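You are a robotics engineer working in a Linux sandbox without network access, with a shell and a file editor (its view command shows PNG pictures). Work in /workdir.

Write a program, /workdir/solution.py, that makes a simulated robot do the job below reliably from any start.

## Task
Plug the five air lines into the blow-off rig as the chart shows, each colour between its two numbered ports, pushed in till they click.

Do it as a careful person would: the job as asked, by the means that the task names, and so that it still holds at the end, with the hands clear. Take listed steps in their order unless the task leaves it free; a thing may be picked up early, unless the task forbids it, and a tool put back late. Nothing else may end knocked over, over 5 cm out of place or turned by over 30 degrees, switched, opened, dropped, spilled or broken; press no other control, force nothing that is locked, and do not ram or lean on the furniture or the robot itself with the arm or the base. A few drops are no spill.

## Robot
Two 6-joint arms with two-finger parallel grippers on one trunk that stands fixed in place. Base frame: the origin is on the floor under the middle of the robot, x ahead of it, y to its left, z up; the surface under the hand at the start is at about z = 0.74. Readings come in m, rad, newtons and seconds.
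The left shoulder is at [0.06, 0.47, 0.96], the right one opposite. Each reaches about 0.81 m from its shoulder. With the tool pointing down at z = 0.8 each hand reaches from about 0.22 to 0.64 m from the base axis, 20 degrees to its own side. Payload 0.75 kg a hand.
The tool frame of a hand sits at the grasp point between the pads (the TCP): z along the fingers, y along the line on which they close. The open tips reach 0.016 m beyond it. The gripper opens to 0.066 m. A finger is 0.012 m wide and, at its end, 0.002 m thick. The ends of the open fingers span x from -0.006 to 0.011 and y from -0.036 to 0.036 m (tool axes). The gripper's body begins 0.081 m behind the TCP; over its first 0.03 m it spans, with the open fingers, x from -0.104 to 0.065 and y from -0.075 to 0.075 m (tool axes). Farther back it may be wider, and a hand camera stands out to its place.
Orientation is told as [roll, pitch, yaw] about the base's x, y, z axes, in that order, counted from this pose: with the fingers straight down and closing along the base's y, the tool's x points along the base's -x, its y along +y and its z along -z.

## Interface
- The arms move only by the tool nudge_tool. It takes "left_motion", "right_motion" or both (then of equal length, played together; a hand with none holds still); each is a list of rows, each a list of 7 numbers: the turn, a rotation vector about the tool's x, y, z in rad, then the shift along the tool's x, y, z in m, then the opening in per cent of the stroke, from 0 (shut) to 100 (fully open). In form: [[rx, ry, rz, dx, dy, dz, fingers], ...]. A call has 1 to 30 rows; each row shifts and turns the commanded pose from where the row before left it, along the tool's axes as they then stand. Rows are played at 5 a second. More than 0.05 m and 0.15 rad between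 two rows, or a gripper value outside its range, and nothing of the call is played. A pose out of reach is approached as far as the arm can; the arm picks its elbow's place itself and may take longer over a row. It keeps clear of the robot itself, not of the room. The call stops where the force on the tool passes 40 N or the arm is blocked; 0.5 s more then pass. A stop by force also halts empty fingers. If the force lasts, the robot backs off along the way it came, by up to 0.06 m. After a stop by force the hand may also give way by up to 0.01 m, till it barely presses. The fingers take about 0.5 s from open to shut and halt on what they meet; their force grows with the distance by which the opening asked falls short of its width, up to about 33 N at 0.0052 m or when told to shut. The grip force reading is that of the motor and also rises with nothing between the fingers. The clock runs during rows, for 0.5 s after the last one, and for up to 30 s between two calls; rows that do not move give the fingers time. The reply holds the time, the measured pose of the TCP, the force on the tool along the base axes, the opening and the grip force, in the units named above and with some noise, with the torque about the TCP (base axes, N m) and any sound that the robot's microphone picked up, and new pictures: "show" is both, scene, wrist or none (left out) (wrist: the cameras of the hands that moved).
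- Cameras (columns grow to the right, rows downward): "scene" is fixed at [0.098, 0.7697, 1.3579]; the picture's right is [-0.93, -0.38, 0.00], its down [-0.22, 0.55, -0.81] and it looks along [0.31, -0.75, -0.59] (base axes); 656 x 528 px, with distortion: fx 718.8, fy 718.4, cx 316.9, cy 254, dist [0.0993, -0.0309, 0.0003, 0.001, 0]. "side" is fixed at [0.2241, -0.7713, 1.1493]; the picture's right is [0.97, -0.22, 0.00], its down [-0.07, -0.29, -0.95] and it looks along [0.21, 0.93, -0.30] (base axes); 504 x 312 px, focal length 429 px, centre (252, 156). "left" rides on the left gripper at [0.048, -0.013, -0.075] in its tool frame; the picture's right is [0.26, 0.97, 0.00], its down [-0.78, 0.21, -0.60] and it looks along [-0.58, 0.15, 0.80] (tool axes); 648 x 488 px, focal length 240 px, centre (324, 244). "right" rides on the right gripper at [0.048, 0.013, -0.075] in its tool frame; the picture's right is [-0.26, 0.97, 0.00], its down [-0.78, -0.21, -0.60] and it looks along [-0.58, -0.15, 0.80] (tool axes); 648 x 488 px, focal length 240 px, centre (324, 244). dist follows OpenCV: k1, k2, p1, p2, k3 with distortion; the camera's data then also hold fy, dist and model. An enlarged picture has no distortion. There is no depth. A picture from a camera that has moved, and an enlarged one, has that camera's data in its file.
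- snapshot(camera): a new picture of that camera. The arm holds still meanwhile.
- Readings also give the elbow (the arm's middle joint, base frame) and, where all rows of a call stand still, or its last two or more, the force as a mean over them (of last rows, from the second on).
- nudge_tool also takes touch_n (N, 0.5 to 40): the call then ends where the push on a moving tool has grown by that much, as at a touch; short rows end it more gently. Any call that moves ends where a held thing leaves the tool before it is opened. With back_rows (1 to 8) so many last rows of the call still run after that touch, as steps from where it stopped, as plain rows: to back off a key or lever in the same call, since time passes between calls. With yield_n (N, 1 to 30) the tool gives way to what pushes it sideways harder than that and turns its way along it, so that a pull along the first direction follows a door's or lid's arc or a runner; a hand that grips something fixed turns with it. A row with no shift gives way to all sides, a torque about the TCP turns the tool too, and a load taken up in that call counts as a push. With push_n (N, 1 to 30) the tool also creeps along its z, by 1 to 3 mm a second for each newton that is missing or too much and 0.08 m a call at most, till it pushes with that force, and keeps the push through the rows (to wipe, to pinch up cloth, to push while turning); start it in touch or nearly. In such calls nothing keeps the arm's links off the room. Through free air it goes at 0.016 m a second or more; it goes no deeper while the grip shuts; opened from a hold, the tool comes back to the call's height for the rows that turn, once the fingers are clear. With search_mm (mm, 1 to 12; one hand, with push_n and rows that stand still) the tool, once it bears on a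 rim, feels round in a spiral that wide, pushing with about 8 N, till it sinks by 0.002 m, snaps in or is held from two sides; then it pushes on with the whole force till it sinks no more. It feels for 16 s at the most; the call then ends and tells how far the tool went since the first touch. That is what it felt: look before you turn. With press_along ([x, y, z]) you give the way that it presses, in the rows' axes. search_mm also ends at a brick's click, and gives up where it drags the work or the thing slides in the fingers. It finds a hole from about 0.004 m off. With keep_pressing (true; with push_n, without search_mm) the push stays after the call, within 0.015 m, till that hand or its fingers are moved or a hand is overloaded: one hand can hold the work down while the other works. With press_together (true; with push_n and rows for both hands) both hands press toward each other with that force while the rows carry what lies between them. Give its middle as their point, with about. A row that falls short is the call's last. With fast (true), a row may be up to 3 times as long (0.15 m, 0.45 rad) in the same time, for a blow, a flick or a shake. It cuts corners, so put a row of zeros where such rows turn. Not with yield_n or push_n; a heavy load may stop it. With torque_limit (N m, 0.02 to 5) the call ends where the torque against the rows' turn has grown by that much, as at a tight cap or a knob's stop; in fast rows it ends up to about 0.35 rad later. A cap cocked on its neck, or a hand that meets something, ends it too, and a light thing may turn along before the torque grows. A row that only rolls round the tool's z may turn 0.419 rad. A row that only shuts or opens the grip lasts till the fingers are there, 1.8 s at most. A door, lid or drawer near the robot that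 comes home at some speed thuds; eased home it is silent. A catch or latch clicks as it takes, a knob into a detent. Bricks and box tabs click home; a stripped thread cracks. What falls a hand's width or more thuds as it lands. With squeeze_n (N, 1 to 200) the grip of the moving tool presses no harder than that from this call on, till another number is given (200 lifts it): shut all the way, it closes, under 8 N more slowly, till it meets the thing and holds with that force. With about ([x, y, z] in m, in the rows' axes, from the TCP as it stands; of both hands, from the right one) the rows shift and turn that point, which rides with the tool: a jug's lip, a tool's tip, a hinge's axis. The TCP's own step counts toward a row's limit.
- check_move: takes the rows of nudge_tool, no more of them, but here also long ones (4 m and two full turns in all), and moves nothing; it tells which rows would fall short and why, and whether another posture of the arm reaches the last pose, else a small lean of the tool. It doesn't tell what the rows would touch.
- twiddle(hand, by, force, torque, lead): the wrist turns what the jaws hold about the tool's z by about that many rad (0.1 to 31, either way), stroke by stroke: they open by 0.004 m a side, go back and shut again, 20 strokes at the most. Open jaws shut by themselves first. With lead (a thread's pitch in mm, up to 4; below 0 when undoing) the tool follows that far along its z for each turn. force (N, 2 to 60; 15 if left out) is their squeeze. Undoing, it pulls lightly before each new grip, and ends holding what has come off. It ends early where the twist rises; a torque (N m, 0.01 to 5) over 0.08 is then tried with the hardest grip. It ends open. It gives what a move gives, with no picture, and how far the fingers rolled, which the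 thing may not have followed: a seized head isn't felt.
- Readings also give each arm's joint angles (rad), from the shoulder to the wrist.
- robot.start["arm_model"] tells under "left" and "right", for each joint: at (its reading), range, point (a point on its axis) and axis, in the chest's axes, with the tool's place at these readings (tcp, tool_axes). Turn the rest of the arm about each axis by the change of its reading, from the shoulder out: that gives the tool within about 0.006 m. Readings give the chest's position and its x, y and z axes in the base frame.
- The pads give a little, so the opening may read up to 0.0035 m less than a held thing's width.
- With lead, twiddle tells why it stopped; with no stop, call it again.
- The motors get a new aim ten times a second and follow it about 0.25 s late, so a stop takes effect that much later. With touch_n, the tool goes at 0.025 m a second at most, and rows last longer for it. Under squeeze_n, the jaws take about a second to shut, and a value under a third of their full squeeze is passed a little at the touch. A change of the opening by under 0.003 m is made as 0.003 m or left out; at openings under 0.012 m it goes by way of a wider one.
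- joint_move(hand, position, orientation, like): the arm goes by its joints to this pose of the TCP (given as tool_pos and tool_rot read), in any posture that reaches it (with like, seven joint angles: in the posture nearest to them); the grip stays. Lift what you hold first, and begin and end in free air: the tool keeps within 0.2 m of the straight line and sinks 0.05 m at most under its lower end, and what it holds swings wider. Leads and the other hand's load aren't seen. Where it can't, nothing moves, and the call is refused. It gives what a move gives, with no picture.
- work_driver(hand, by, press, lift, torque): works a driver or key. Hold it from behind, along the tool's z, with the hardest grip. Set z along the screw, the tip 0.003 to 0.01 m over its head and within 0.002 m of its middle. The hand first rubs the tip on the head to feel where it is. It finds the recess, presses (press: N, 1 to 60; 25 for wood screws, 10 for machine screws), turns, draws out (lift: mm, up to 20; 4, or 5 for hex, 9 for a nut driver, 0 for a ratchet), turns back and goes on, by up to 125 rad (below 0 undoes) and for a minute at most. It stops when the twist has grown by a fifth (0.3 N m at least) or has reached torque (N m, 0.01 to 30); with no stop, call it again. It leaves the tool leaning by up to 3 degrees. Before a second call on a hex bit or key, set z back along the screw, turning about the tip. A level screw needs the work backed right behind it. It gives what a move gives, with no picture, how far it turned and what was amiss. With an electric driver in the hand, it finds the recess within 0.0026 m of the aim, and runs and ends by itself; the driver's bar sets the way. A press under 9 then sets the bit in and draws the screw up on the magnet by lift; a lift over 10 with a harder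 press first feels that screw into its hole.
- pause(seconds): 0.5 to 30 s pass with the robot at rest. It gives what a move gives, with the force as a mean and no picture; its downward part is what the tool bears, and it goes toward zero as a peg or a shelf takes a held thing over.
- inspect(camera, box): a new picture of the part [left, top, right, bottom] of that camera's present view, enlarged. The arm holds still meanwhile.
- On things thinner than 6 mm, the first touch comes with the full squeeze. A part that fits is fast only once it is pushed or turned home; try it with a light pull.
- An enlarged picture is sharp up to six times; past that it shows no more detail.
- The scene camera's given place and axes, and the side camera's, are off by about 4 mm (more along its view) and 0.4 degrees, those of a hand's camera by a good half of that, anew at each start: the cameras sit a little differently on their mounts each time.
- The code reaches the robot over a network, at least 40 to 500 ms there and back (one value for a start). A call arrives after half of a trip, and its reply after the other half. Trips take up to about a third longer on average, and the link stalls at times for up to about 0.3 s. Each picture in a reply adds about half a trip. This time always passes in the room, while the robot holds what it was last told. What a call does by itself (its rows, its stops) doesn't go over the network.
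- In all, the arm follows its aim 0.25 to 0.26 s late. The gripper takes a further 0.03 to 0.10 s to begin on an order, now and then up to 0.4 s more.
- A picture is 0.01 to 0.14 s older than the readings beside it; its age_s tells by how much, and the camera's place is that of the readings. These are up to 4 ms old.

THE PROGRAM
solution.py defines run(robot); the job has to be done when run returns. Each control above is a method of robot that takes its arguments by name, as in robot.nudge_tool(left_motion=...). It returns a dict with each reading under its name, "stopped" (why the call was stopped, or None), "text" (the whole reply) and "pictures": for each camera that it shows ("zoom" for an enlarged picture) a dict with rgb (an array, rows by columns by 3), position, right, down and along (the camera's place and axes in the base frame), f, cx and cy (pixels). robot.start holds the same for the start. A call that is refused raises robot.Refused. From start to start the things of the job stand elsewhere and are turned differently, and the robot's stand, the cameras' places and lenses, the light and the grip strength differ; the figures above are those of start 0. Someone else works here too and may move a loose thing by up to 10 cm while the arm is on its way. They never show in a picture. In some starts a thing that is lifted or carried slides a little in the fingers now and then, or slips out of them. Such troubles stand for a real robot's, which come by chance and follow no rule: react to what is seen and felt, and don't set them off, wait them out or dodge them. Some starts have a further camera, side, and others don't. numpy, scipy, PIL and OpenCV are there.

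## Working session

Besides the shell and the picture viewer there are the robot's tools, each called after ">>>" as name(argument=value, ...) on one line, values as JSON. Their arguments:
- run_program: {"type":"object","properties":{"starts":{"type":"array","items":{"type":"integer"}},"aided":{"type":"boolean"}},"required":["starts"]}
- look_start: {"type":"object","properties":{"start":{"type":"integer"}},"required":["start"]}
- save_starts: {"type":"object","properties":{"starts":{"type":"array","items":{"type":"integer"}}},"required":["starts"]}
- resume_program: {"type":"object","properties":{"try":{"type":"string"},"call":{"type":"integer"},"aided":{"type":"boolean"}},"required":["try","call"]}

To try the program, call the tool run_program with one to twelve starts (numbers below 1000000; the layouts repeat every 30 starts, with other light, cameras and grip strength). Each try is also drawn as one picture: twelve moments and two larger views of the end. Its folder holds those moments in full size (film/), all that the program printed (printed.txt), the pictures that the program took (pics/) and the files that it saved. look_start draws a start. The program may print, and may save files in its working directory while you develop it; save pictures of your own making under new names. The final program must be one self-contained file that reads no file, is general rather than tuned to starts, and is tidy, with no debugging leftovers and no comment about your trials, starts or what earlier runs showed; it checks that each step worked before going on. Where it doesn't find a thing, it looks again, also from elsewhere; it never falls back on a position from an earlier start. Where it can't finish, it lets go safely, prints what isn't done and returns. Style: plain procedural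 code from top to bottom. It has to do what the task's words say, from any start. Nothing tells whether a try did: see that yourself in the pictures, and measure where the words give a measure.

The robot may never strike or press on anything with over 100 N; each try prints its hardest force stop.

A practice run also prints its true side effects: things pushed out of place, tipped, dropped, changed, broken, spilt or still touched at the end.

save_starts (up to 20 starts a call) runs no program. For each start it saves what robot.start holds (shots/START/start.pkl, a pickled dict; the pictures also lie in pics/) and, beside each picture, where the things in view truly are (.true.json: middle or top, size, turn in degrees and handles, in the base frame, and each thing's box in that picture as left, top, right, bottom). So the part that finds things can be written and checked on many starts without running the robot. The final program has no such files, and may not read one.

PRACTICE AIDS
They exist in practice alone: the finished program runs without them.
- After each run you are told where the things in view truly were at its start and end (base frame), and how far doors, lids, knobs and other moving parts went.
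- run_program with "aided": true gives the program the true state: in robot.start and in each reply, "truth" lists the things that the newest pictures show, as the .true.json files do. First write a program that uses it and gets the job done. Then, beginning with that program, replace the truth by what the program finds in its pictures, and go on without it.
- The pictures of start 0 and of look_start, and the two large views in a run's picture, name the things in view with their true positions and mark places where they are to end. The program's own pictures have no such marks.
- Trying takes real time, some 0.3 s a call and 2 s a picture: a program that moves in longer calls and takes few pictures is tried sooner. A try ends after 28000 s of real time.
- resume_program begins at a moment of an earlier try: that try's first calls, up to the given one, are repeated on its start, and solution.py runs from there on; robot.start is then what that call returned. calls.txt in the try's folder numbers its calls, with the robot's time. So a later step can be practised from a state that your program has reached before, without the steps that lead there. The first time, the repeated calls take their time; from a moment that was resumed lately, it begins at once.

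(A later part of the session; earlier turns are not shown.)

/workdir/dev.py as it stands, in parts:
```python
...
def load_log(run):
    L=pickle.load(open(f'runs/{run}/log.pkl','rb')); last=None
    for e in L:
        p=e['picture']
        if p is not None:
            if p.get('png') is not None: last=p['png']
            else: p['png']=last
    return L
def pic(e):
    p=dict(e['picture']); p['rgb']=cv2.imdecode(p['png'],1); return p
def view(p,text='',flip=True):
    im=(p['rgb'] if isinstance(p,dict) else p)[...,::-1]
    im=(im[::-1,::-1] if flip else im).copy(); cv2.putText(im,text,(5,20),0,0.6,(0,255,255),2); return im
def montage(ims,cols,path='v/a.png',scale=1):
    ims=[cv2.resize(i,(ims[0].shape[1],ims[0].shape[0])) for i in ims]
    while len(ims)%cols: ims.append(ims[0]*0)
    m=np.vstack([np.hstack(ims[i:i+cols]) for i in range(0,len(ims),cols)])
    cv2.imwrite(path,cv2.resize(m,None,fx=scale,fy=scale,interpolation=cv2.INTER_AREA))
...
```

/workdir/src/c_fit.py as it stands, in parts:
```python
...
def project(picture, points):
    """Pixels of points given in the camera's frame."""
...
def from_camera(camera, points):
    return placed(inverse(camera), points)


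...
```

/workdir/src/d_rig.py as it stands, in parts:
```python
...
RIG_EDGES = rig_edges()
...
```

```bash
cd /workdir && cat src/g_reach.py
```

```text
# ---------------------------------------------------------------- what each arm can reach

def heading(plug):
    return np.degrees(np.arctan2(plug[1, 0], plug[0, 0]))


def lying(x, y, yaw):
    return pose([x, y, BENCH + PLUG_FLAT], euler("z", yaw))


def in_port(port, depth=HOME_DEPTH, roll=0.0):
    return pose([depth - PLUG_TIP, PORT_Y[port], 0], euler("x", roll))


def grasp_pose(plug, tilt, skew=0.0, at=GRIP_AT):
    """The tool's pose with the fingertips on both sides of a plug: on the bench, unless the plug is
    propped up. With skew, the shutting fingers turn the plug by so many degrees."""
    pitch = np.degrees(np.arcsin(plug[2, 0]))
    follow = np.clip(pitch - np.clip(pitch, -5, 5), -10, max(45 - tilt, 0))
    tool = hand_pose([0, 0, 0], tilt + follow, heading(plug) + skew)
    heel = placed(plug, X * at)
    heel[2] = max(heel[2] - 0.0095, BENCH + 0.0003)
    return shifted(tool, heel - placed(tool, FINGER_HEEL))


def usual_hold(tilt):
    """A plug's pose in the hand that has taken it with this tilt."""
    return inverse(grasp_pose(lying(0, 0, 0), tilt)) @ lying(0, 0, 0)


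def pushing_hold(tilt):
    """A plug's pose against the hand whose fingers stand astride its boot, behind its hexagon."""
    tool = hand_pose([0, 0, 0], tilt)
    return inverse(shifted(tool, [PLUG_BACK, 0, -0.00015 * tilt] - placed(tool, FINGER_TOE)))


def carrying_pose(held, plug):
    """The tool's pose that gives a held plug this place and axis; the plug's roll is the hand's."""
    axis = held[:3, 0]
    across = unit(Y - axis * axis[1])
    return plug @ inverse(pose(held[:3, 3], np.array([axis, across, np.cross(axis, across)]).T))


def hand_outline():
    """Points on the edges of the hand with the fingers ajar, in the tool's frame."""
    edges = (((-0.003, 0.012, 0.016), (-0.029, 0.011, -0.047)),
             ((-0.003, 0.013, 0.016), (-0.029, 0.038, -0.047)),
             ((0.008, 0.013, 0.016), (0.028, 0.038, -0.047)),
             ((-0.022, 0.075, -0.078), (0.022, 0.075, -0.078)),
             ((-0.035, 0.075, -0.098), (-0.102, 0.02, -0.103)),
             ((0.045, 0.035, -0.076), (0.066, 0.035, -0.097)))
    half = np.concatenate([np.linspace(a, b, 12) for a, b in edges])
    return np.r_[half, half * [1, -1, 1]]


HAND_OUTLINE = hand_outline()


def room(tool, done):
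    """How far the hand is from the rig, its gauge and the plugs in their ports."""
    x, y, z = placed(tool, HAND_OUTLINE).T
    gaps = [np.maximum(-x, z - 0.055), np.max([0.008 - x, 0.22 - y, z - 0.09], 0)]
    gaps += [np.linalg.norm([np.minimum(x + 0.027, 0), y - PORT_Y[port], z], axis=0) - PLUG_CORNER
             for port in done]
    return np.min(gaps)


def strain(arm, tool):
    """How awkward a pose is: near the shoulder's stop, or with the elbow or the wrist straight."""
    joints = joints_for(arm, tool)
    if joints is None or joints[1] > arm["range"][1, 1] - 0.035 or joints[4] < 0.2:
        return np.inf
    return 3 * max(1.2 - joints[2], 0) + 4 * max(0.5 - joints[4], 0)


def grasp_strain(arm, tool, done):
    gap = room(tool, done)
    return np.inf if gap < 0.002 else 0.3 * strain(arm, tool) + 100 * max(0.007 - gap, 0)


def best_roll(arm, held, port):
    """The strain and the hand's roll with which an arm best puts a held plug into a port."""
    options = []
    for roll in -arm["side"] * np.array([0, 12, 22, 32]):
        tool = carrying_pose(held, in_port(port, CATCH_DEPTH, roll))
        options.append((strain(arm, tool) + (roll / 55) ** 2 if room(tool, ()) > 0.002 else np.inf, roll))
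    return min(options)


def port_strains(arm):
    """For each tilt and port, the strain of plugging in."""
    return {(tilt, port): best_roll(arm, usual_hold(tilt), port)[0] + (tilt / 20 - 1.1) ** 2
            for tilt in TILTS for port in PORT_Y}


def direct_way(arms, plug, port, done):
    """The best way for one hand to take a plug straight to a port."""
    best = {"cost": np.inf}
    for skew, arm, tilt in itertools.product(SKEWS, arms, TILTS):
        cost = arm["strains"][tilt, port] + abs(skew) / 35
        if cost < best["cost"]:
            cost += grasp_strain(arm, grasp_pose(plug, tilt, skew), done)
        if cost < best["cost"]:
            best = {"cost": cost, "kind": "plug", "port": port, "arm": arm, "tilt": tilt, "skew": skew}
    return best


# ---------------------------------------------------------------- what to do next

def hose_from(port, other_y, finished):
    """Where the hose from a port will lie, with the line's other end at other_y."""
    parts = np.linspace(0, 1, 24)
    depth = 0.185 - 0.15 * abs(other_y - PORT_Y[port]) if finished else 0.19
    bend = np.interp(parts, (0, 0.1, 0.35, 0.65, 0.9, 1), (0, 0.01, 0.1, 0.25, 0.365, 0.5))
    return np.c_[-0.036 - depth * parts, PORT_Y[port] + (other_y - PORT_Y[port]) * bend]


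def covered(plug, hose):
    return ramp(-nearest(body_line(plug, -0.018, 0.022), hose), -0.03, -0.01)


def shut_in(plug, port):
    """How much a plug in this port would keep the fingers from a lying plug (0 to 1)."""
    grip = placed(plug, X * GRIP_AT)
    return ramp(grip[0], -0.065, -0.05) * ramp(-abs(grip[1] - PORT_Y[port]), -0.05, -0.035)


def share_out(plugs, done):
    """Which loose plug goes to which port: of a line's two, the left one to the left port."""
    shares = {}
    for colour, ports in CHART.items():
        ports = [port for port in ports if port not in done]
        poses = [plug["pose"] for plug in plugs if plug["colour"] == colour][:len(ports)]
        if len(poses) < len(ports) and poses:
            ports = [min(ports, key=lambda port: abs(PORT_Y[port] - poses[0][1, 3]))]
        shares.update(zip(ports, sorted(poses, key=lambda plug: -placed(plug, -0.03 * X)[1])))
    return shares


def order_costs(shares, done):
    """For each port, the trouble still to come if it is filled next and the rest in the best order.
    Hoses should not come to lie over loose plugs, and a line's first move should spread its ends,
    or else it shoves the other end about."""
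    def other_y(port):
        return shares[MATE[port]][1, 3] if MATE[port] in shares else PORT_Y[MATE[port]]

    harm = {(port, filled, finished): 3 * shut_in(plug, filled) + (filled != MATE[port]) * covered(
        plug, hose_from(filled, PORT_Y[MATE[filled]] if finished else other_y(filled), finished))
        for port, plug in shares.items() for filled in shares for finished in (False, True)}
    shove = {port: 1.5 * ramp((plug[1, 3] - PORT_Y[port]) * np.sign(MATE[port] - port), -0.02, 0.02)
             for port, plug in shares.items()}

    @functools.lru_cache(None)
    def costs(filled):
        ready = filled | done
        return {port: sum(harm[port, other, MATE[other] in ready] + 0.02 * (MATE[other] not in ready)
                          for other in filled) + (MATE[port] not in ready) * shove[port]
                + min(costs(filled | {port}).values(), default=0)
                for port in shares if port not in filled}

    return costs(frozenset())


def obstacles(shares, port, clutter, more=()):
    """A search tree over all that lies on the bench besides this port's line."""
    things = [body_line(other, -0.03, PLUG_TIP) for key, other in shares.items() if key != port]
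    things += [cells for colour, cells in clutter.items() if colour != COLOUR[port]]
    return cKDTree(np.concatenate([*things, *more, [[1, 1]]]))


def way_to_lay(arms, shares, port, done, clutter, coming=None):
    """The best way to lay a plug on a free spot from which one hand takes it to its port, also once
    the port called coming is filled. The springy hose decides which way it will point there."""
    plug, filled = shares[port], done | {coming} - {None}
    hoses = [hose_from(coming, PORT_Y[MATE[coming]], MATE[coming] in done)] if coming else []
    things = obstacles(shares, port, clutter, hoses)
    anchor, bend = shares.get(MATE[port], in_port(MATE[port]))[:2, 3], placed(plug, -0.14 * X)
    spots = []
    for x, y in np.mgrid[-0.15:-0.06:0.02, -0.32:0.33:0.016].reshape(2, -1).T:
        spot = lying(x, y, 0.5 * np.degrees(np.arctan2(y - bend[1], max(x - bend[0], 0.05))))
        gap = things.query(body_line(spot, -0.02, 0.022))[0].min()
        closing = (y - plug[1, 3]) * np.sign(port - MATE[port])
        way = np.linalg.norm((spot - plug)[:2, 3])
        if np.linalg.norm(anchor - [x, y]) < 0.33 and way > 0.03:
            spots.append((50 * max(0.03 - gap, 0) + 3 * way + 8 * max(closing, 0), spot))
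    grasps = [(grasp_strain(arm, grasp_pose(plug, tilt, skew), done) + abs(skew) / 35
               + (tilt / 20 - 1) ** 2, arm, tilt, skew)
              for arm in arms for tilt in (10, 20, 30, 40) for skew in SKEWS]
    grasps = sorted((grasp for grasp in grasps if np.isfinite(grasp[0])), key=lambda grasp: grasp[0])
    best = {"cost": np.inf}
    for cost, spot in sorted(spots, key=lambda spot: spot[0]):
        if not grasps or cost + grasps[0][0] > best["cost"]:
            break
        near = [arm for arm in arms if arm["side"] * (spot - arm["base"])[1, 3] > -0.12]
        cost += direct_way(near, shifted(spot, 0.01 * X), port, filled)["cost"]
        for first, arm, tilt, skew in grasps:
            if cost + first < best["cost"] and any(arm is other for other in near):
                total = cost + first + grasp_strain(arm, grasp_pose(spot, tilt), done)
                if total < best["cost"]:
                    best = {"cost": total, "kind": "lay", "port": port, "arm": arm, "tilt": tilt,
                            "skew": skew, "spot": spot}
    return best


def follow_hose(plug, cells):
    """Poses along the hose behind a plug, each pointing toward the plug."""
    point, way, poses = placed(plug, X * PLUG_BACK)[:2], -unit(plug[:2, 0]), []
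    for index in range(10):
        offsets = cells - point
        ahead = (np.abs(np.linalg.norm(offsets, axis=1) - 0.011) < 0.005) & (unit(offsets) @ way > 0.8)
        seen = index > 0 and ahead.sum() >= 3
        way = unit(offsets[ahead].mean(0)) if seen else way
        point = point + 0.009 * way
        if seen:
            poses.append(lying(*point, np.degrees(np.arctan2(-way[1], -way[0]))))
    return poses


def way_to_tug(arms, shares, port, done, clutter, tries):
    """The best way to pull a plug into the open by its hose; each try takes it at another place."""
    plug, things, best = shares[port], obstacles(shares, port, clutter), {"cost": np.inf}
    for hose in follow_hose(plug, clutter[COLOUR[port]]):
        behind_plug = np.linalg.norm((hose - plug)[:2, 3])
        first = (20 * abs(behind_plug - (0.04, 0.07, 0.055)[tries % 3])
                 + 80 * max(0.02 - things.query(hose[:2, 3])[0], 0))
        spot = lying(np.clip(hose[0, 3] - 0.06, -0.17, -0.09 - behind_plug), hose[1, 3], 0.3 * heading(hose))
        for arm, tilt, skew in itertools.product(arms, (10, 25, 40), (0, -30, 30)):
            cost = first + abs(skew) / 35 + abs(tilt - 20) / 50
            if cost < best["cost"]:
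                cost += grasp_strain(arm, grasp_pose(hose, tilt, skew, 0.005), done)
            if cost < best["cost"] and np.isfinite(strain(arm, grasp_pose(spot, tilt))):
                best = {"cost": cost, "kind": "tug", "port": port, "arm": arm, "tilt": tilt,
                        "skew": skew, "hose": hose, "spot": spot}
    return best


def way_for(arms, shares, port, done, clutter, tries):
    """The best next move for one plug. tries counts its moves so far that did not end in the port."""
    way = direct_way(arms, shares[port], port, done)
    easiest = min(arm["strains"][tilt, port] for arm in arms for tilt in TILTS)
    if way["cost"] > easiest + 1 + 0.5 * tries:
        other = way_to_lay(arms, shares, port, done, clutter)
        way = other if other["cost"] + 0.3 + 0.5 * tries < way["cost"] else way
    if way["cost"] > easiest + 5 or tries % 3 == 2 and tries > 2:
        other = way_to_tug(arms, shares, port, done, clutter, tries)
        way = other if np.isfinite(other["cost"]) else way
    return way


def next_move(arms, shares, done, clutter, tries):
    """The move to make next, or None if no plug can be taken."""
    costs = order_costs(shares, done)
    for port in sorted(shares, key=lambda port: costs[port] + 0.5 * max(tries[port] - 2, 0)):
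        way = way_for(arms, shares, port, done, clutter, tries[port])
        if not np.isfinite(way["cost"]):
            continue
        for other, plug in shares.items():
            if way["kind"] == "plug" and other != port and shut_in(plug, port) > 0.4 and tries[other] < 2:
                clearing = way_to_lay(arms, shares, other, done, clutter, port)
                if np.isfinite(clearing["cost"]):
                    return clearing
        return way
    return None
```

```bash
cd /workdir && cat src/h_hand.py; cat t42.py dev.py
```

```text
# ---------------------------------------------------------------- looking about

def snapshot(robot, arm):
    return robot.snapshot(camera=arm["hand"])["pictures"][arm["hand"]]


def across(arm, distance):
    """The y that lies so far to the arm's side of the robot's middle."""
    return arm["base"][1, 3] + arm["side"] * distance


def fly(robot, arm, tool):
    """Go to a pose with the hand empty and open: up and back, across, and down."""
    here = true_tool(arm)
    way = [tool]
    if np.linalg.norm((here - tool)[:2, 3]) > 0.03:
        way = [shifted(end, [min(-0.04 - end[0, 3], 0), 0, max(0.05 - end[2, 3], 0)])
               for end in (here, tool)] + way
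    if not travel(robot, arm, way, 100, 0.04):
        raise Trouble("the %s hand was stopped on its way" % arm["hand"])


def lookout(arm, distance=0.3, x=-0.155, z=0.2):
    return hand_pose([x, across(arm, distance), z], 10, -10 * arm["side"])


def go_to(robot, arm, tool):
    if np.linalg.norm((true_tool(arm) - tool)[:3, 3]) > 0.02:
        fly(robot, arm, tool)


def give_way(robot, arms, arm):
    """Put the arm that works next first in the list, and send the other one to its lookout."""
    arms.sort(key=lambda other: other is not arm)
    go_to(robot, arms[1], lookout(arms[1]))


def calibrate(robot, arm, attempt):
    """Learn an arm's errors afresh by looking at the rig from several poses, other ones at each
    attempt. Tells whether all pictures bore each other out."""
    views = ((-0.12, 0.10, 0.05, 33, 0, -8), (-0.08, 0.03, 0.04, 25, -10, -15),
             (-0.12, 0.16, 0.06, 15, 20, 0), (-0.08, 0.24, 0.04, 22, -15, 0))
    arm["errors"], arm["doubt"], pictures = 0 * ERROR_SPREAD, np.diag(ERROR_SPREAD ** 2), []
    for x, y, z, tilt, yaw, roll in views:
        place = [x - 0.01 * attempt, across(arm, y + 0.015 * attempt), z]
        travel(robot, arm, [hand_pose(place, tilt, arm["side"] * yaw, arm["side"] * roll)], 100, 0.04)
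        picture = snapshot(robot, arm)
        if locate_camera(arm, picture, search=len(pictures) < 2)[1] < 0.45 - 0.05 * attempt:
            break
        pictures.append(picture)
    learnt = len(pictures) == len(views) and locate_fingers(arm, pictures)
    fly(robot, arm, lookout(arm))
    return learnt


def look_around(robot, arm):
    """A picture from the hand, the true place of its camera, and the paints in it."""
    picture = snapshot(robot, arm)
    camera = locate_camera(arm, picture)[0]
    return picture, camera, wide_paints(arm, picture, camera)


def survey(robot, arms, done):
    """Look over the bench, from more places while a plug is missing. Gives each open port's plug
    and each colour's cells on the map."""
    first, second = arms
    colours = [colour for colour, ports in CHART.items() if not done.issuperset(ports)]
    rounds = (((first, 0.06, -0.155, 0.2), (first, 0.3, -0.155, 0.2), (second, 0.3, -0.155, 0.2)),
              ((second, 0.06, -0.13, 0.11), (second, 0.2, -0.13, 0.11)),
              ((first, 0.06, -0.13, 0.11), (first, 0.2, -0.13, 0.11)),
              ((second, 0.06, -0.25, 0.2), (second, 0.36, -0.2, 0.2)),
              ((first, 0.06, -0.25, 0.2), (first, 0.36, -0.2, 0.2)))
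    plugs, painted = [], []
    for views in rounds:
        for arm, *place in views:
            give_way(robot, arms, arm)
            go_to(robot, arm, lookout(arm, *place))
            picture, camera, shades = look_around(robot, arm)
            found = find_plugs(picture, camera, shades, colours)
            trace("survey", arm, picture, camera=camera, found=found, truth=TRUTH[-1])
            plugs = distinct(plugs + found)
            painted.append(painted_cells(picture, camera, shades))
        if all(sum(plug["colour"] == colour and plug["score"] > 0.36 for plug in plugs)
               >= len(set(CHART[colour]) - done) for colour in colours):
            break
        say("look again", [(p["colour"], round(p["score"], 2)) for p in plugs])
    clutter = {colour: np.concatenate([cells[colour] for cells in painted]) for colour in CHART}
    return share_out(plugs, done), clutter


# ---------------------------------------------------------------- handling one plug

def plug_box(plug):
    return placed(plug, [[x, y, z] for x in (-0.028, 0.03) for y in (-0.012, 0.012) for z in (-0.01, 0.01)])


def port_box(port):
    return np.array([[0, PORT_Y[port] + y, z] for y in (-0.03, 0.03) for z in (-0.04, 0.035)])


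def look_at_held(robot, arm, colour, held, port=None):
    """Measure how the plug sits in the hand and, before a port, where the hand is."""
    points = plug_box(true_tool(arm) @ held)
    if port:
        points = np.r_[points, port_box(port)]
    picture = close_look(robot, arm, points)
    if port:
        locate_camera(arm, picture)
    score, new = fit_held(arm, picture, held, colour)
    trace("held", arm, picture, camera=true_seat(arm), plug=new, score=score, before=held, port=port, colour=colour)
    say(" held", round(score, 2), mm(change_to(held, new)[:3]), deg(change_to(held, new)[3:]), [(int(e["count"]), round(float(e["share"]), 2), mm(e["change"][:3])) for e in LOG[-2:-1] if e["tag"] == "rig"], "tip", mm(placed(true_tool(arm) @ new, X * PLUG_TIP) - [0, PORT_Y.get(port, 0), 0]), deg((true_tool(arm) @ new)[1:3, 0]))
    if score < 0.15:
        raise Trouble("the plug sits badly in the hand")
    return new


def looks_home(robot, arm, port):
    """Whether a close look from above shows the right plug all the way in a port."""
    picture = close_look(robot, arm, np.r_[plug_box(in_port(port, CATCH_DEPTH)), port_box(port)])
    camera = locate_camera(arm, picture)[0]
    score, depth = fit_in_port(arm, picture, camera, port)
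    trace("port", arm, picture, camera=camera, score=score, depth=depth, port=port)
    say(" port", port, round(score, 2), mm(depth))
    return score > 0.2 and depth > HOME_DEPTH - 0.002


def behind(tool, back, up):
    """A pose drawn back along the hand's forward line and raised."""
    return shifted(tool, back * np.cross(Z, tool[:3, 1]) + up * Z)


def lower(robot, arm, tool):
    """Bring the fingertips down to where this pose has them."""
    goal = placed(tool, FINGER_HEEL)
    for steps in (3, 1, 1):
        glide(robot, arm, FINGER_HEEL, goal, steps)
        if np.linalg.norm(placed(true_tool(arm), FINGER_HEEL) - goal) < 0.002:
            break


def pinch(robot, arm, grasp, opening):
    """Take what lies at a grasp. The fingers come shut and open just over it, which parts the hoses
    that lie there. Gives the width of what they hold."""
    set_grip(robot, arm, 8)
    travel(robot, arm, [behind(grasp, 0.012, 0.028), behind(grasp, 0, 0.02)], stride=0.015, onward=-Z)
    glide(robot, arm, FINGER_HEEL, placed(grasp, FINGER_HEEL) + 0.0175 * Z, 1)
    say(" over", mm(change_to(grasp, true_tool(arm))[:3]))
    set_grip(robot, arm, opening)
    lower(robot, arm, grasp)
    say(" at grasp", mm(change_to(grasp, true_tool(arm))[:3]), deg(change_to(grasp, true_tool(arm))[3:]), arm["reply"][arm["hand"] + "_wrist_force"])
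    return set_grip(robot, arm, 0)


def sight_plug(robot, arm, colour, plug, tilt, skew):
    """Go over a lying plug and find it afresh from close by: from behind, or else from its sides."""
    inward = -np.copysign(1, heading(plug))
    views = [(0.055, skew), (0.085, 35 * inward), (0.085, -25 * inward)]
    for _ in range(4):
        height, turn = views[0]
        fly(robot, arm, behind(grasp_pose(plug, tilt, turn), 0.03, height))
        picture, camera, shades = look_around(robot, arm)
        found = find_plugs(picture, camera, shades, [colour], plug)
        trace("lying", arm, picture, camera=camera, found=found, colour=colour, before=plug, truth=TRUTH[-1])
        found = [(np.linalg.norm((one["pose"] - plug)[:2, 3]), one["pose"]) for one in found
                 if one["pose"][:3, 0] @ plug[:3, 0] > 0.7]
        say(" lying", [(mm(change_to(plug, p)[:3]), deg(change_to(plug, p)[3:])) for _, p in found])
        miss, seen = min(found, key=lambda one: one[0], default=(np.inf, plug))
        if miss < 0.015:
            return seen
        if miss < 0.04:
            plug = seen
        else:
            views.pop(0)
        if not views:
            break
    raise Trouble("the plug is not where it was seen")


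def pick(robot, arm, colour, plug, tilt, skew, done):
    """Take a lying plug by its coloured hexagon. It is drawn back from under any hose that lies
    across it before it is lifted. Gives its pose in the hand."""
    plug = sight_plug(robot, arm, colour, plug, tilt, skew)
    grasp = grasp_pose(plug, tilt, skew)
    if room(grasp, done) < 0:
        raise Trouble("the fingers have no room at the plug")
    width = pinch(robot, arm, grasp, AJAR + abs(skew) / 4)
    say(" width", width, arm["reply"][arm["hand"] + "_grip_force"])
    if not 0.0105 < width < 0.0175:
        trace("missed", arm, snapshot(robot, arm))
        raise Trouble("the fingers missed the plug")
    tool = true_tool(arm)
    held = inverse(tool) @ moved(plug, np.r_[0, 0, 0, np.radians(skew) * Z])
    held[1, 3] = 0
    back = shifted(behind(tool, 0.04, 0.006), X * min(-0.05 - plug[0, 3], 0))
    clear = behind(back, -0.02, 0.006)
    if not travel(robot, arm, [back, clear, shifted(clear, 0.045 * Z)]):
        raise Trouble("the plug slipped while it was lifted")
    return look_at_held(robot, arm, colour, held)


def tug(robot, arm, colour, hose, spot, tilt, skew):
    """Pull a plug into the open: take its hose at one place and drag that to a spot."""
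    fly(robot, arm, behind(grasp_pose(hose, tilt, skew, 0), 0.03, 0.055))
    picture, camera, shades = look_around(robot, arm)
    trace("hose", arm, picture, camera=camera, hose=hose)
    offsets = (painted_cells(picture, camera, shades)[colour] - hose[:2, 3]) @ hose[:2, :2]
    aside = offsets[(np.abs(offsets) < [0.006, 0.015]).all(1), 1]
    if len(aside) < 3:
        raise Trouble("the hose is not where it was seen")
    width = pinch(robot, arm, grasp_pose(hose @ pose(np.median(aside) * Y), tilt, skew, 0.005), AJAR - 5)
    say(" hose", mm(np.median(aside)), width)
    if not 0.0015 < width < 0.009:
        raise Trouble("the fingers missed the hose")
    travel(robot, arm, [shifted(grasp_pose(spot, tilt), 0.008 * Z)], stride=0.015)
    let_go(robot, arm)


def ease_off(robot, arm, onward=np.zeros(3)):
    """Take the load off the joints, and lead them for the way that the hand goes next."""
    easy = leading(arm, arm["joints"], straight(arm, onward))
    send(robot, arm, line_between(forward(arm, arm["aim"])[0], forward(arm, easy)[0], 0.015))


def let_go(robot, arm):
    """Open the fingers a little and draw them out along their length."""
    ease_off(robot, arm)
    set_grip(robot, arm, AJAR + 5)
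    tool = true_tool(arm)
    travel(robot, arm, [shifted(tool, -0.02 * tool[:3, 2]), shifted(tool, 0.03 * Z - 0.03 * tool[:3, 2])])


def lay_down(robot, arm, held, spot):
    tool = carrying_pose(held, spot)
    tool = shifted(tool, Z * max(BENCH + 0.001 - placed(tool, FINGER_HEEL)[2], 0.001))
    if not travel(robot, arm, [shifted(tool, 0.055 * Z), shifted(tool, 0.015 * Z)]):
        raise Trouble("the plug slipped while it was carried")
    lower(robot, arm, tool)
    let_go(robot, arm)


def tip_offset(arm, held, port):
    """Where the plug's tip is from the middle of the port's mouth."""
    return placed(true_tool(arm) @ held, X * PLUG_TIP) - [0, PORT_Y[port], 0]


def line_up(robot, arm, held, port):
    """Bring the tip just before the port, looking on the way. Gives the plug's pose in the hand."""
    for depth, height in ((-0.05, 0.025), (-0.035, 0.0), (-0.035, 0.0)):
        cost, roll = best_roll(arm, held, port)
        if not np.isfinite(cost):
            raise Trouble("the port is out of reach as the plug sits")
        way = [shifted(carrying_pose(held, in_port(port, depth, roll)), height * Z),
               carrying_pose(held, in_port(port, -0.022, roll))]
        if not travel(robot, arm, way, onward=X):
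            raise Trouble("the plug slipped while it was carried")
        say(" roll", roll, round(cost, 2), np.round(arm["joints"], 2).tolist())
        held = look_at_held(robot, arm, COLOUR[port], held, port)
        if np.linalg.norm((true_tool(arm) @ held)[1:3, 0]) < 0.07:
            break
    else:
        raise Trouble("the plug does not point into the port")
    for depth in (-0.01, -0.003):
        if not glide(robot, arm, placed(held, X * PLUG_TIP), np.array([depth, PORT_Y[port], 0]), 2):
            raise Trouble("the plug slipped before the port")
        held = look_at_held(robot, arm, COLOUR[port], held, port)
    return held


def press(robot, arm, held, port, force):
    """Push harder by so many newtons, and steer the plug back on the port's axis. The soft joints
    need their aims changed by the shift and by what the force bends them."""
    aside = tip_offset(arm, held, port) * [0, 1, 1]
    turn, rates = arm["base"][:3, :3].T, forward(arm, arm["joints"])[1]
    shift, force = turn @ (0.0003 * force * X - 0.7 * aside), turn @ (force * X - 800 * aside)
    change = np.linalg.solve(rates, np.r_[shift, 0, 0, 0]) + rates[:3].T @ force / STIFFNESS
    way = line_between(forward(arm, arm["aim"])[0], forward(arm, arm["aim"] + change)[0], 0.04)
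    return send(robot, arm, way, rest=2, loaded=True)


def feed_in(robot, arm, held, port):
    """Feed a held plug into its port as far as the catch, and leave it there."""
    for _ in range(2):
        held = line_up(robot, arm, held, port)
        show(arm, held, port, "start")
        for depth in (0.001, 0.004):
            slide(robot, arm, (X * depth - tip_offset(arm, held, port)) * [1, 0.7, 0.7], loaded=True, rest=2)
            show(arm, held, port, "in")
        for _ in range(6):
            moving = press(robot, arm, held, port, 2.5)
            show(arm, held, port, "feed")
            if not moving or tip_offset(arm, held, port)[0] > CATCH_DEPTH:
                break
        if tip_offset(arm, held, port)[0] > 0.005:
            return let_go(robot, arm)
        say("NOENTRY", port)
        ease_off(robot, arm, -X)
        glide(robot, arm, placed(held, X * PLUG_TIP), np.array([-0.012, PORT_Y[port], 0]), 5)
        held = look_at_held(robot, arm, COLOUR[port], held, port)
    raise Trouble("the plug did not go into its port")


def get_behind(robot, arm, held, port):
    """Bring the fingers down astride the hose of the plug in a port, and up to its hexagon. Tells
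    whether they got there."""
    roll, tip = best_roll(arm, held, port)[1], placed(held, X * PLUG_TIP)
    way = [shifted(carrying_pose(held, in_port(port, -0.028, roll)), 0.025 * Z),
           shifted(carrying_pose(held, in_port(port, -0.01, roll)), 0.002 * Z)]
    if not travel(robot, arm, way, AJAR + 10, onward=X):
        raise Trouble("the hand was stopped behind the plug")
    show(arm, held, port, "back")
    locate_camera(arm, close_look(robot, arm, np.r_[plug_box(in_port(port, CATCH_DEPTH)), port_box(port)]))
    glide(robot, arm, tip, np.array([0.001, PORT_Y[port], 0]), 3)
    show(arm, held, port, "near")
    if np.linalg.norm(tip_offset(arm, held, port)[1:]) > 0.003:
        return False
    set_grip(robot, arm, ASTRIDE)
    return glide(robot, arm, tip, np.array([CATCH_DEPTH - 0.001, PORT_Y[port], 0]), 2)


def push_home(robot, arm, port, done):
    """Push on the back of the plug's hexagon, harder and harder: held in the grip it would bind in
    the port or slide. Tells whether it has clicked or stands firm at its full depth."""
    for tilt, step in ((14, 3), (22, 3), (12, 4), (18, 5)):
        held, force, clicked, depth = pushing_hold(tilt), 0, False, 0
        moving = get_behind(robot, arm, held, port)
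        while moving and force + step <= 30 and not clicked and depth < HOME_DEPTH + 0.005:
            moving, force = press(robot, arm, held, port, step), force + step
            show(arm, held, port, "push%d" % force)
            clicked, depth = "snap" in arm["reply"]["text"], max(depth, tip_offset(arm, held, port)[0])
        let_go(robot, arm)
        if not clicked and depth >= HOME_DEPTH + 0.005:
            done.remove(port)
            raise Trouble("the plug did not stay in its port")
        if clicked or depth > HOME_DEPTH - 0.001:
            return True
        say("NOCLICK", port)
    return False


def empty_hand(robot, arm):
    """After a mishap, put down on the bench whatever the hand still holds, and rise."""
    tool = true_tool(arm)
    if arm["grip"] == 0 and arm["reply"][arm["hand"] + "_grip_width"] > 0.002:
        height = placed(tool, FINGER_HEEL)[2] - BENCH
        if height > 0.02:
            back = shifted(tool, X * min(-0.1 - tool[0, 3], 0))
            travel(robot, arm, [back, shifted(back, Z * (0.01 - height))])
    let_go(robot, arm)
from dev import *
import sys
L=load_log(sys.argv[1]); hand=sys.argv[2]; n=0
for i,e in enumerate(L):
    if e['tag']=='fingers' and e['arm']['hand']==hand: print(i,'fingers',mm(e['change'][:3]),deg(e['change'][3:]),round(e['share'],2))
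    if e['tag']=='rig' and e['arm']['hand']==hand:
        n+=1
        if int(sys.argv[3])<=n<=int(sys.argv[4]): print(i,'f%d'%e['picture']['f'],mm(e['camera'][:3,3]),'count %d share %.2f surp %.1f'%(e['count'],e['share'],e['surprise']),mm(e['change'][:3]),deg(e['change'][3:]))
    if e['tag']=='say' and e['text'].startswith('== ') and int(sys.argv[3])<=n<=int(sys.argv[4]): print(e['text'][:40])
from solution import *
import solution as S
def load_log(run):
    L=pickle.load(open(f'runs/{run}/log.pkl','rb')); last=None
    for e in L:
        p=e['picture']
        if p is not None:
            if p.get('png') is not None: last=p['png']
            else: p['png']=last
    return L
def pic(e):
    p=dict(e['picture']); p['rgb']=cv2.imdecode(p['png'],1); return p
def view(p,text='',flip=True):
    im=(p['rgb'] if isinstance(p,dict) else p)[...,::-1]
    im=(im[::-1,::-1] if flip else im).copy(); cv2.putText(im,text,(5,20),0,0.6,(0,255,255),2); return im
def montage(ims,cols,path='v/a.png',scale=1):
    ims=[cv2.resize(i,(ims[0].shape[1],ims[0].shape[0])) for i in ims]
    while len(ims)%cols: ims.append(ims[0]*0)
    m=np.vstack([np.hstack(ims[i:i+cols]) for i in range(0,len(ims),cols)])
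    cv2.imwrite(path,cv2.resize(m,None,fx=scale,fy=scale,interpolation=cv2.INTER_AREA))
def turns(L):
    out=[]
    for e in L:
        if e['tag']=='say' and e['text'].startswith('== '): out.append([])
        if out: out[-1].append(e)
    return out
def ortho(p,camera,z=BENCH+0.008,xs=(0.01,-0.27),ys=(0.42,-0.42),step=0.001):
    x,y=np.meshgrid(np.arange(xs[0],xs[1],-step),np.arange(ys[0],ys[1],-step),indexing='ij')
    px=project(p,from_camera(camera,np.dstack([x,y,x*0+z])))
    return cv2.remap(p['rgb'],px.astype(np.float32),None,cv2.INTER_LINEAR)
def true_rig(rig):
    return pose([0.5435 if rig[0,3]>0.52 else 0.4935, round((rig[1,3]-0.008)/0.05)*0.05+0.008, BENCH_IN_BASE-BENCH])
def true_plugs(truth,rig):
    return [(t['name'].split()[0],inverse(true_rig(rig))@pose(t['centre'],euler('z',t['yaw']-90))@pose(-0.0015*X)) for t in truth if t['name'].endswith('plug')]
PAL=np.array([[0,200,0],[30,90,255],[255,230,0],[255,0,0],[255,255,255]],np.float32)
def paint_im(l):
    im=np.clip(np.nan_to_num(l[...,:5])@PAL,0,255); im[np.isnan(l[...,0])]=70; return im.astype(np.uint8)
def held_im(e,text=''):
    p=pic(e); im=p['rgb'].copy(); cam=e['camera']; plug=e['plug']
    pts=plug_edges(from_camera(plug,cam[:3,3]))[0]
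    for u in project(p,placed(inverse(cam)@plug,pts)): cv2.circle(im,(int(u[0]),int(u[1])),2,(255,0,255),-1)
    return view(im,text or '%.2f'%e['score'])
def turn_views(run,which,tags=('lying','held','missed','port')):
    T=turns(load_log(run)); ims=[]
    for k in which:
        for e in T[k]:
            if e['tag'] in tags:
                ims.append(held_im(e,'%d held %.2f'%(k,e['score'])) if e['tag']=='held' else view(pic(e),'%d %s'%(k,e['tag'])))
    return ims
def top(run,k,scale=1):
    """mosaic from above of the survey before turn k"""
    L=load_log(run); n=-1; S=[]
    for e in L:
        if e['tag']=='survey': S.append(e)
        if e['tag']=='say' and e['text'].startswith('== '):
            n+=1
            if n==k: break
            S=[]
    acc=0; w=0
    for e in S[:3]:
        p=pic(e); m=(~finger_mask(p,true_seat(e['arm']))).astype(np.float32)
        o=ortho(p,e['camera']).astype(np.float32); mm_=ortho(dict(p,rgb=m),e['camera'])
        y=np.arange(0.42,-0.42,-0.001)[:o.shape[1]]; wt=(mm_>0.99)*np.exp(-np.abs(y-e['camera'][1,3])/0.012)[None]
        acc=acc+o*wt[...,None]; w=w+wt
    return view((acc/(w[...,None]+1e-30)).astype(np.uint8),'%s turn %d'%(run,k),flip=False)
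```

```bash
cd /workdir && ls runs | tail -20; for s in 38 43; do echo == $s; head -12 runs/030_start$s/say.txt | cut -c1-150; python3 t42.py 030_start$s left 1 14 | head -20; python3 t42.py 030_start$s right 1 14 | head -20; done
```

```text
028_start1
028_start10
028_start12
028_start19
028_start25
028_start4
028_start7
028_start9
030_start30
030_start32
030_start33
030_start38
030_start41
030_start43
030_start44
030_start46
030_start47
030_start50
030_start52
030_start53
== 38
[ 0.532  -0.016   0.7793] 92.27972626686095
RECAL 0
[ 0.532  -0.016   0.7793] 93.87260187367599
RECAL 1
[ 0.532  -0.016   0.7793] 95.24764738778273
RECAL 2
[ 0.532  -0.016   0.7793] 97.30211848864953
look again [('green', np.float64(0.63)), ('black', np.float64(0.61)), ('green', np.float64(0.61)), ('black', np.float64(0.6)), ('yellow', np.float64(0
 {2: [-119.7, 274.2, 11], 6: [-108.4, 228.8, 10], 1: [-72.3, 175.8, -2], 3: [-74.0, 127.9, -3], 5: [-40.7, 18.4, -6], 9: [-46.5, -29.1, -6], 4: [-40.8
== 0 yellow 5 left plug 25 0 [-40.7, 18.4, -32.7] -6  cost 0.2 t 206.0 call 82
 lying [([-0.7, 0.3, 0.6], [-1.8, 0.8, -0.4]), ([-21.2, -43.0, 7.0], [-0.1, 15.1, -5.3])]
 over [1.7, -0.5, 16.9]
5 f240 [-197.6, 93.6, 90.6] count 239 share 0.87 surp 7.2 [0.1, -15.0, 1.2] [-2.7, 2.3, 5.5]
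7 f240 [-152.0, 58.0, 89.2] count 186 share 0.86 surp 4.4 [2.4, -1.5, 0.4] [-0.6, -0.1, 0.5]
9 f240 [-177.5, 142.5, 119.0] count 146 share 0.77 surp 2.3 [-2.0, 0.2, -0.6] [-0.1, 0.3, -0.0]
11 f240 [-152.9, 262.4, 91.1] count 138 share 0.82 surp 0.8 [-0.8, -1.4, -0.0] [-0.0, 0.0, -0.0]
12 fingers [-1.6, 1.1, -1.3] [0.0, -0.1, -0.1] 0.66
23 f240 [-208.3, 109.0, 93.5] count 260 share 0.85 surp 7.4 [0.1, -15.2, 1.3] [-2.6, 2.2, 5.7]
25 f240 [-161.2, 73.4, 92.0] count 207 share 0.84 surp 4.8 [2.5, -1.3, 0.2] [-0.6, -0.1, 0.4]
27 f240 [-188.5, 159.7, 119.4] count 142 share 0.81 surp 2.1 [-2.0, 0.3, -0.3] [-0.1, 0.3, -0.0]
29 f240 [-163.2, 279.8, 90.0] count 133 share 0.83 surp 1.6 [-1.3, -1.7, -0.5] [-0.0, 0.1, 0.0]
30 fingers [-1.6, 0.9, -1.3] [0.0, -0.1, -0.1] 0.7
43 f240 [-220.8, 125.3, 90.7] count 270 share 0.83 surp 7.0 [-0.1, -14.8, 0.8] [-2.5, 2.0, 5.7]
45 f240 [-171.8, 89.6, 90.6] count 235 share 0.87 surp 4.0 [2.3, -2.0, 0.8] [-0.6, -0.0, 0.6]
47 f240 [-197.9, 178.7, 119.5] count 107 share 0.80 surp 3.1 [-2.5, -0.0, -0.3] [-0.2, 0.3, -0.1]
49 f240 [-176.1, 294.4, 84.9] count 141 share 0.83 surp 0.7 [-0.7, -1.3, -0.1] [-0.1, 0.0, 0.0]
50 fingers [-1.9, 1.0, -1.6] [0.0, -0.1, -0.1] 0.72
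63 f240 [-230.0, 140.1, 92.9] count 277 share 0.83 surp 7.1 [-0.4, -14.9, 1.0] [-2.5, 1.9, 5.8]
65 f240 [-181.4, 102.8, 90.0] count 249 share 0.86 surp 5.5 [2.7, -1.8, 0.3] [-0.7, -0.1, 0.6]
70 fingers [-1.5, 0.9, -1.4] [0.0, -0.1, -0.1] 0.71
15 f240 [-216.4, -60.8, 81.6] count 146 share 0.48 surp 14.0 [-17.3, 17.6, -8.7] [1.0, -2.8, 2.4]
17 f240 [-148.8, -31.5, 91.7] count 120 share 0.36 surp 10.7 [3.3, -2.1, 2.3] [-0.1, 0.5, -1.5]
33 f240 [-215.0, -82.1, 90.2] count 126 share 0.50 surp 3.0 [-3.5, 12.4, 0.4] [-0.8, 0.5, -0.8]
35 f240 [-162.9, -41.3, 92.4] count 151 share 0.51 surp 0.6 [-0.1, 0.4, 1.5] [0.3, 0.1, -0.0]
37 f240 [-188.7, -124.7, 118.5] count 24 share 0.26 surp 0.9 [-0.8, -0.7, -0.4] [-0.1, 0.2, -0.1]
53 f240 [-228.2, -98.2, 84.6] count 106 share 0.39 surp 4.3 [-8.7, 10.8, -5.4] [1.3, -1.2, 3.3]
55 f240 [-182.1, -48.3, 92.0] count 101 share 0.46 surp 27.5 [-9.9, 9.6, 3.4] [0.9, 1.6, 1.3]
57 f240 [-194.1, -141.4, 117.5] count 21 share 0.24 surp 5.3 [1.2, -0.2, -0.2] [0.5, 0.3, -0.5]
73 f240 [-232.7, -148.4, 89.3] count 193 share 0.91 surp 6.8 [-3.8, -26.6, 0.8] [-0.9, 0.2, -1.0]
75 f240 [-185.3, -75.1, 90.4] count 247 share 0.87 surp 4.2 [-3.5, -0.0, 0.0] [0.3, 0.7, 0.7]
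77 f240 [-205.1, -155.5, 117.8] count 72 share 0.89 surp 2.1 [1.6, -0.8, -0.9] [-0.3, -0.1, -0.0]
79 f240 [-182.7, -276.1, 93.6] count 65 share 0.71 surp 1.1 [-1.8, -0.2, -0.4] [-0.0, 0.2, -0.1]
80 fingers [1.0, 0.9, -1.6] [0.0, 0.0, -0.1] 0.8
88 f240 [-216.9, -280.4, 266.7] count 67 share 0.77 surp 0.8 [0.6, -0.3, 0.9] [-0.1, -0.2, 0.1]
92 f240 [-191.4, -43.9, 182.4] count 213 share 0.81 surp 0.7 [0.4, -0.6, -0.1] [0.0, 0.0, 0.0]
== 43
[ 0.54   -0.028   0.7793] 77.32981530626614
RECAL 0
[ 0.54   -0.028   0.7793] 68.8142773826917
look again [('red', np.float64(0.77)), ('red', np.float64(0.73)), ('green', np.float64(0.73)), ('green', np.float64(0.71)), ('yellow', np.float64(0.68
 {2: [-55.2, 282.5, -8], 6: [-62.1, 234.8, -8], 1: [-45.1, 180.7, 6], 3: [-39.9, 133.1, 6], 5: [-56.1, 39.8, -16], 9: [-68.9, -6.2, -16], 4: [-123.5, 
== 0 green 6 left plug 20 0 [-62.1, 234.8, -32.5] -8  cost 0.7 t 101.9 call 50
 lying [([6.6, 47.5, -0.4], [-1.9, 0.5, -0.1]), ([-0.5, 0.0, -0.4], [-1.8, 0.7, 0.6])]
 over [0.4, -0.1, 17.8]
 at grasp [0.5, -0.4, 0.7] [0.4, -0.0, 0.4] [-7.7, 6.1, 5.7]
 width 0.0149 26.9
 held 0.55 [-1.0, 0.5, 0.3] [-0.6, -0.8, 0.4] [] tip [-57.1, 234.0, 23.0] [-8.5, 0.7]
 roll -32 0.63 [0.8, 0.87, 1.26, 0.29, 0.41, 0.66]
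5 f240 [-201.8, 138.0, 86.9] count 303 share 0.96 surp 2.8 [-1.6, 15.6, -2.4] [0.1, -0.1, 0.3]
7 f240 [-153.9, 72.9, 90.6] count 227 share 0.92 surp 0.4 [-0.8, -0.9, 0.6] [0.0, 0.2, -0.1]
9 f240 [-176.8, 154.6, 120.1] count 161 share 0.84 surp 0.5 [-0.2, -0.4, 0.4] [-0.0, 0.1, -0.1]
11 f240 [-152.5, 277.2, 94.3] count 84 share 0.74 surp 0.8 [0.8, 0.3, 0.7] [-0.1, -0.2, 0.1]
12 fingers [0.1, -0.2, -0.4] [-0.0, 0.0, 0.1] 0.8
27 f240 [-212.1, 154.2, 87.8] count 301 share 0.96 surp 2.8 [-2.0, 15.4, -2.5] [0.1, -0.1, 0.3]
29 f240 [-162.9, 86.5, 90.4] count 223 share 0.92 surp 0.2 [-0.6, -0.6, 0.5] [0.0, 0.2, -0.1]
31 f240 [-186.4, 168.9, 118.9] count 119 share 0.82 surp 0.3 [-0.0, -0.2, 0.3] [0.0, 0.0, -0.1]
33 f240 [-162.0, 290.3, 93.6] count 87 share 0.77 surp 0.8 [1.0, 0.3, 0.7] [-0.1, -0.2, 0.1]
34 fingers [0.2, -0.2, -0.2] [-0.0, 0.0, 0.2] 0.79
47 f240 [-216.7, 88.9, 271.3] count 306 share 0.81 surp 0.5 [-0.0, -0.4, -0.4] [0.0, 0.1, -0.2]
50 f240 [-214.5, 326.3, 264.7] count 113 share 0.75 surp 0.3 [0.3, 0.1, 0.7] [-0.0, -0.2, -0.1]
== 0 green 6 left plug 20 0 [-62.1, 234.
66 f240 [-167.8, 241.4, 90.1] count 129 share 0.84 surp 0.1 [-0.0, -0.1, 0.2] [-0.0, -0.0, 0.0]
85 f526 [-121.7, 57.5, 62.4] count 71 share 0.80 surp 0.5 [-0.0, -0.4, 0.5] [-0.0, 0.1, -0.1]
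90 f542 [-110.1, 56.5, 65.5] count 63 share 0.77 surp 0.3 [-0.0, -0.1, -0.2] [-0.0, 0.1, -0.0]
95 f552 [-103.6, 55.7, 66.3] count 58 share 0.77 surp 0.4 [-0.0, 0.1, 0.1] [-0.0, 0.0, 0.0]
15 f240 [-206.0, -57.1, 89.9] count 301 share 0.94 surp 4.0 [-4.8, 9.7, 2.7] [2.6, 2.2, -0.6]
17 f240 [-152.5, -17.5, 90.7] count 257 share 0.91 surp 7.9 [1.6, -1.4, 1.1] [0.9, -0.2, 0.2]
19 f240 [-179.0, -97.5, 120.6] count 140 share 0.86 surp 4.0 [-1.9, 0.1, -0.2] [0.3, 0.5, 0.2]
21 f240 [-152.4, -220.1, 92.8] count 5 share 0.15 surp 0.3 [0.9, -0.5, -0.1] [-0.0, -0.0, -0.1]
37 f240 [-216.2, -71.5, 91.1] count 280 share 0.93 surp 3.4 [-5.4, 9.6, 1.9] [2.6, 2.1, -0.7]
39 f240 [-162.3, -33.6, 90.9] count 253 share 0.90 surp 7.7 [1.6, -1.2, 2.0] [0.9, -0.3, 0.1]
41 f240 [-188.6, -113.2, 122.2] count 122 share 0.85 surp 4.1 [-1.8, 0.2, 0.1] [0.4, 0.5, 0.2]
43 f240 [-166.3, -234.1, 91.5] count 58 share 0.88 surp 4.0 [-3.2, 0.6, -1.1] [-0.2, 0.5, 0.2]
44 fingers [0.3, 0.3, -1.1] [0.0, 0.0, -0.2] 0.78
52 f240 [-216.6, -269.5, 267.3] count 80 share 0.82 surp 0.7 [0.1, -0.1, 1.5] [0.2, -0.1, 0.1]
56 f240 [-192.2, -30.3, 181.1] count 206 share 0.86 surp 1.7 [0.8, 0.0, -0.1] [0.2, -0.1, 0.1]
59 f240 [-192.6, -168.6, 173.2] count 87 share 0.81 surp 0.4 [-0.2, 0.1, -0.2] [0.0, 0.1, -0.1]
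== 0 green 6 left plug 20 0 [-62.1, 234.
143 f240 [-218.9, -272.4, 268.5] count 89 share 0.82 surp 0.2 [0.4, -0.1, 0.2] [-0.0, 0.1, -0.0]
147 f240 [-192.3, -31.7, 182.7] count 193 share 0.80 surp 0.7 [0.3, -0.0, -0.3] [0.0, 0.0, 0.1]
150 f240 [-192.4, -168.8, 172.7] count 90 share 0.83 surp 0.2 [-0.1, 0.0, -0.1] [0.0, 0.1, -0.1]
== 1 green 2 left plug 20 0 [-54.1, 279.
```

```bash
cd /workdir && cat t57.py; cat > t61.py <<'E'
from dev import *
ims=[]
for run,idx in (('030_start38',(15,33,73)),('030_start43',(19,21,43))):
    L=load_log(run)
    for i in idx:
        e=L[i]; p=pic(e); im=p['rgb'].copy()
        for u in project(p,from_camera(e['camera'],RIG_EDGES[0])):
            if np.abs(u).max()<2000: cv2.circle(im,(int(u[0]),int(u[1])),1,(255,0,255),-1)
        ims.append(view(im,'%s %d'%(run,i)))
montage(ims,3)
E
python3 t61.py
```

```text
from dev import *
import glob,os,sys
from multiprocessing import Pool
def one(run):
    cv2.setNumThreads(1)
    L=load_log(run); out=[]; rng=np.random.default_rng(int(run[9:]))
    for hand in('left','right'):
        es=[e for e in L if e['tag']=='rig' and e['arm']['hand']==hand]
        p=pic(es[0]); img=channels(p)
        def cnt(cam): return np.nansum(fit_pose(p,img,lambda _:RIG_EDGES,from_camera,cam,cam,spread_of(*[0.02]*3,*[0.1]*3),(2,))[2])
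        true=search_camera(p,img,es[0]['camera']); n=cnt(true); r=[]
        for k in range(4):
            ch=np.r_[rng.normal(0,0.009,3),np.radians(rng.normal(0,2.5,3))]
            c=cnt(search_camera(p,img,moved(true,ch)))
            r.append(c>0.95*n)
            if c<=0.95*n: print(run,hand,int(n),int(c),mm(ch[:3]),deg(ch[3:]),flush=True)
        out+=r
    return out
if __name__=='__main__':
    R=sum(Pool(2).map(one,sorted(os.path.basename(r) for r in glob.glob('runs/02[48]*'))),[]); print(sum(R),len(R))
```

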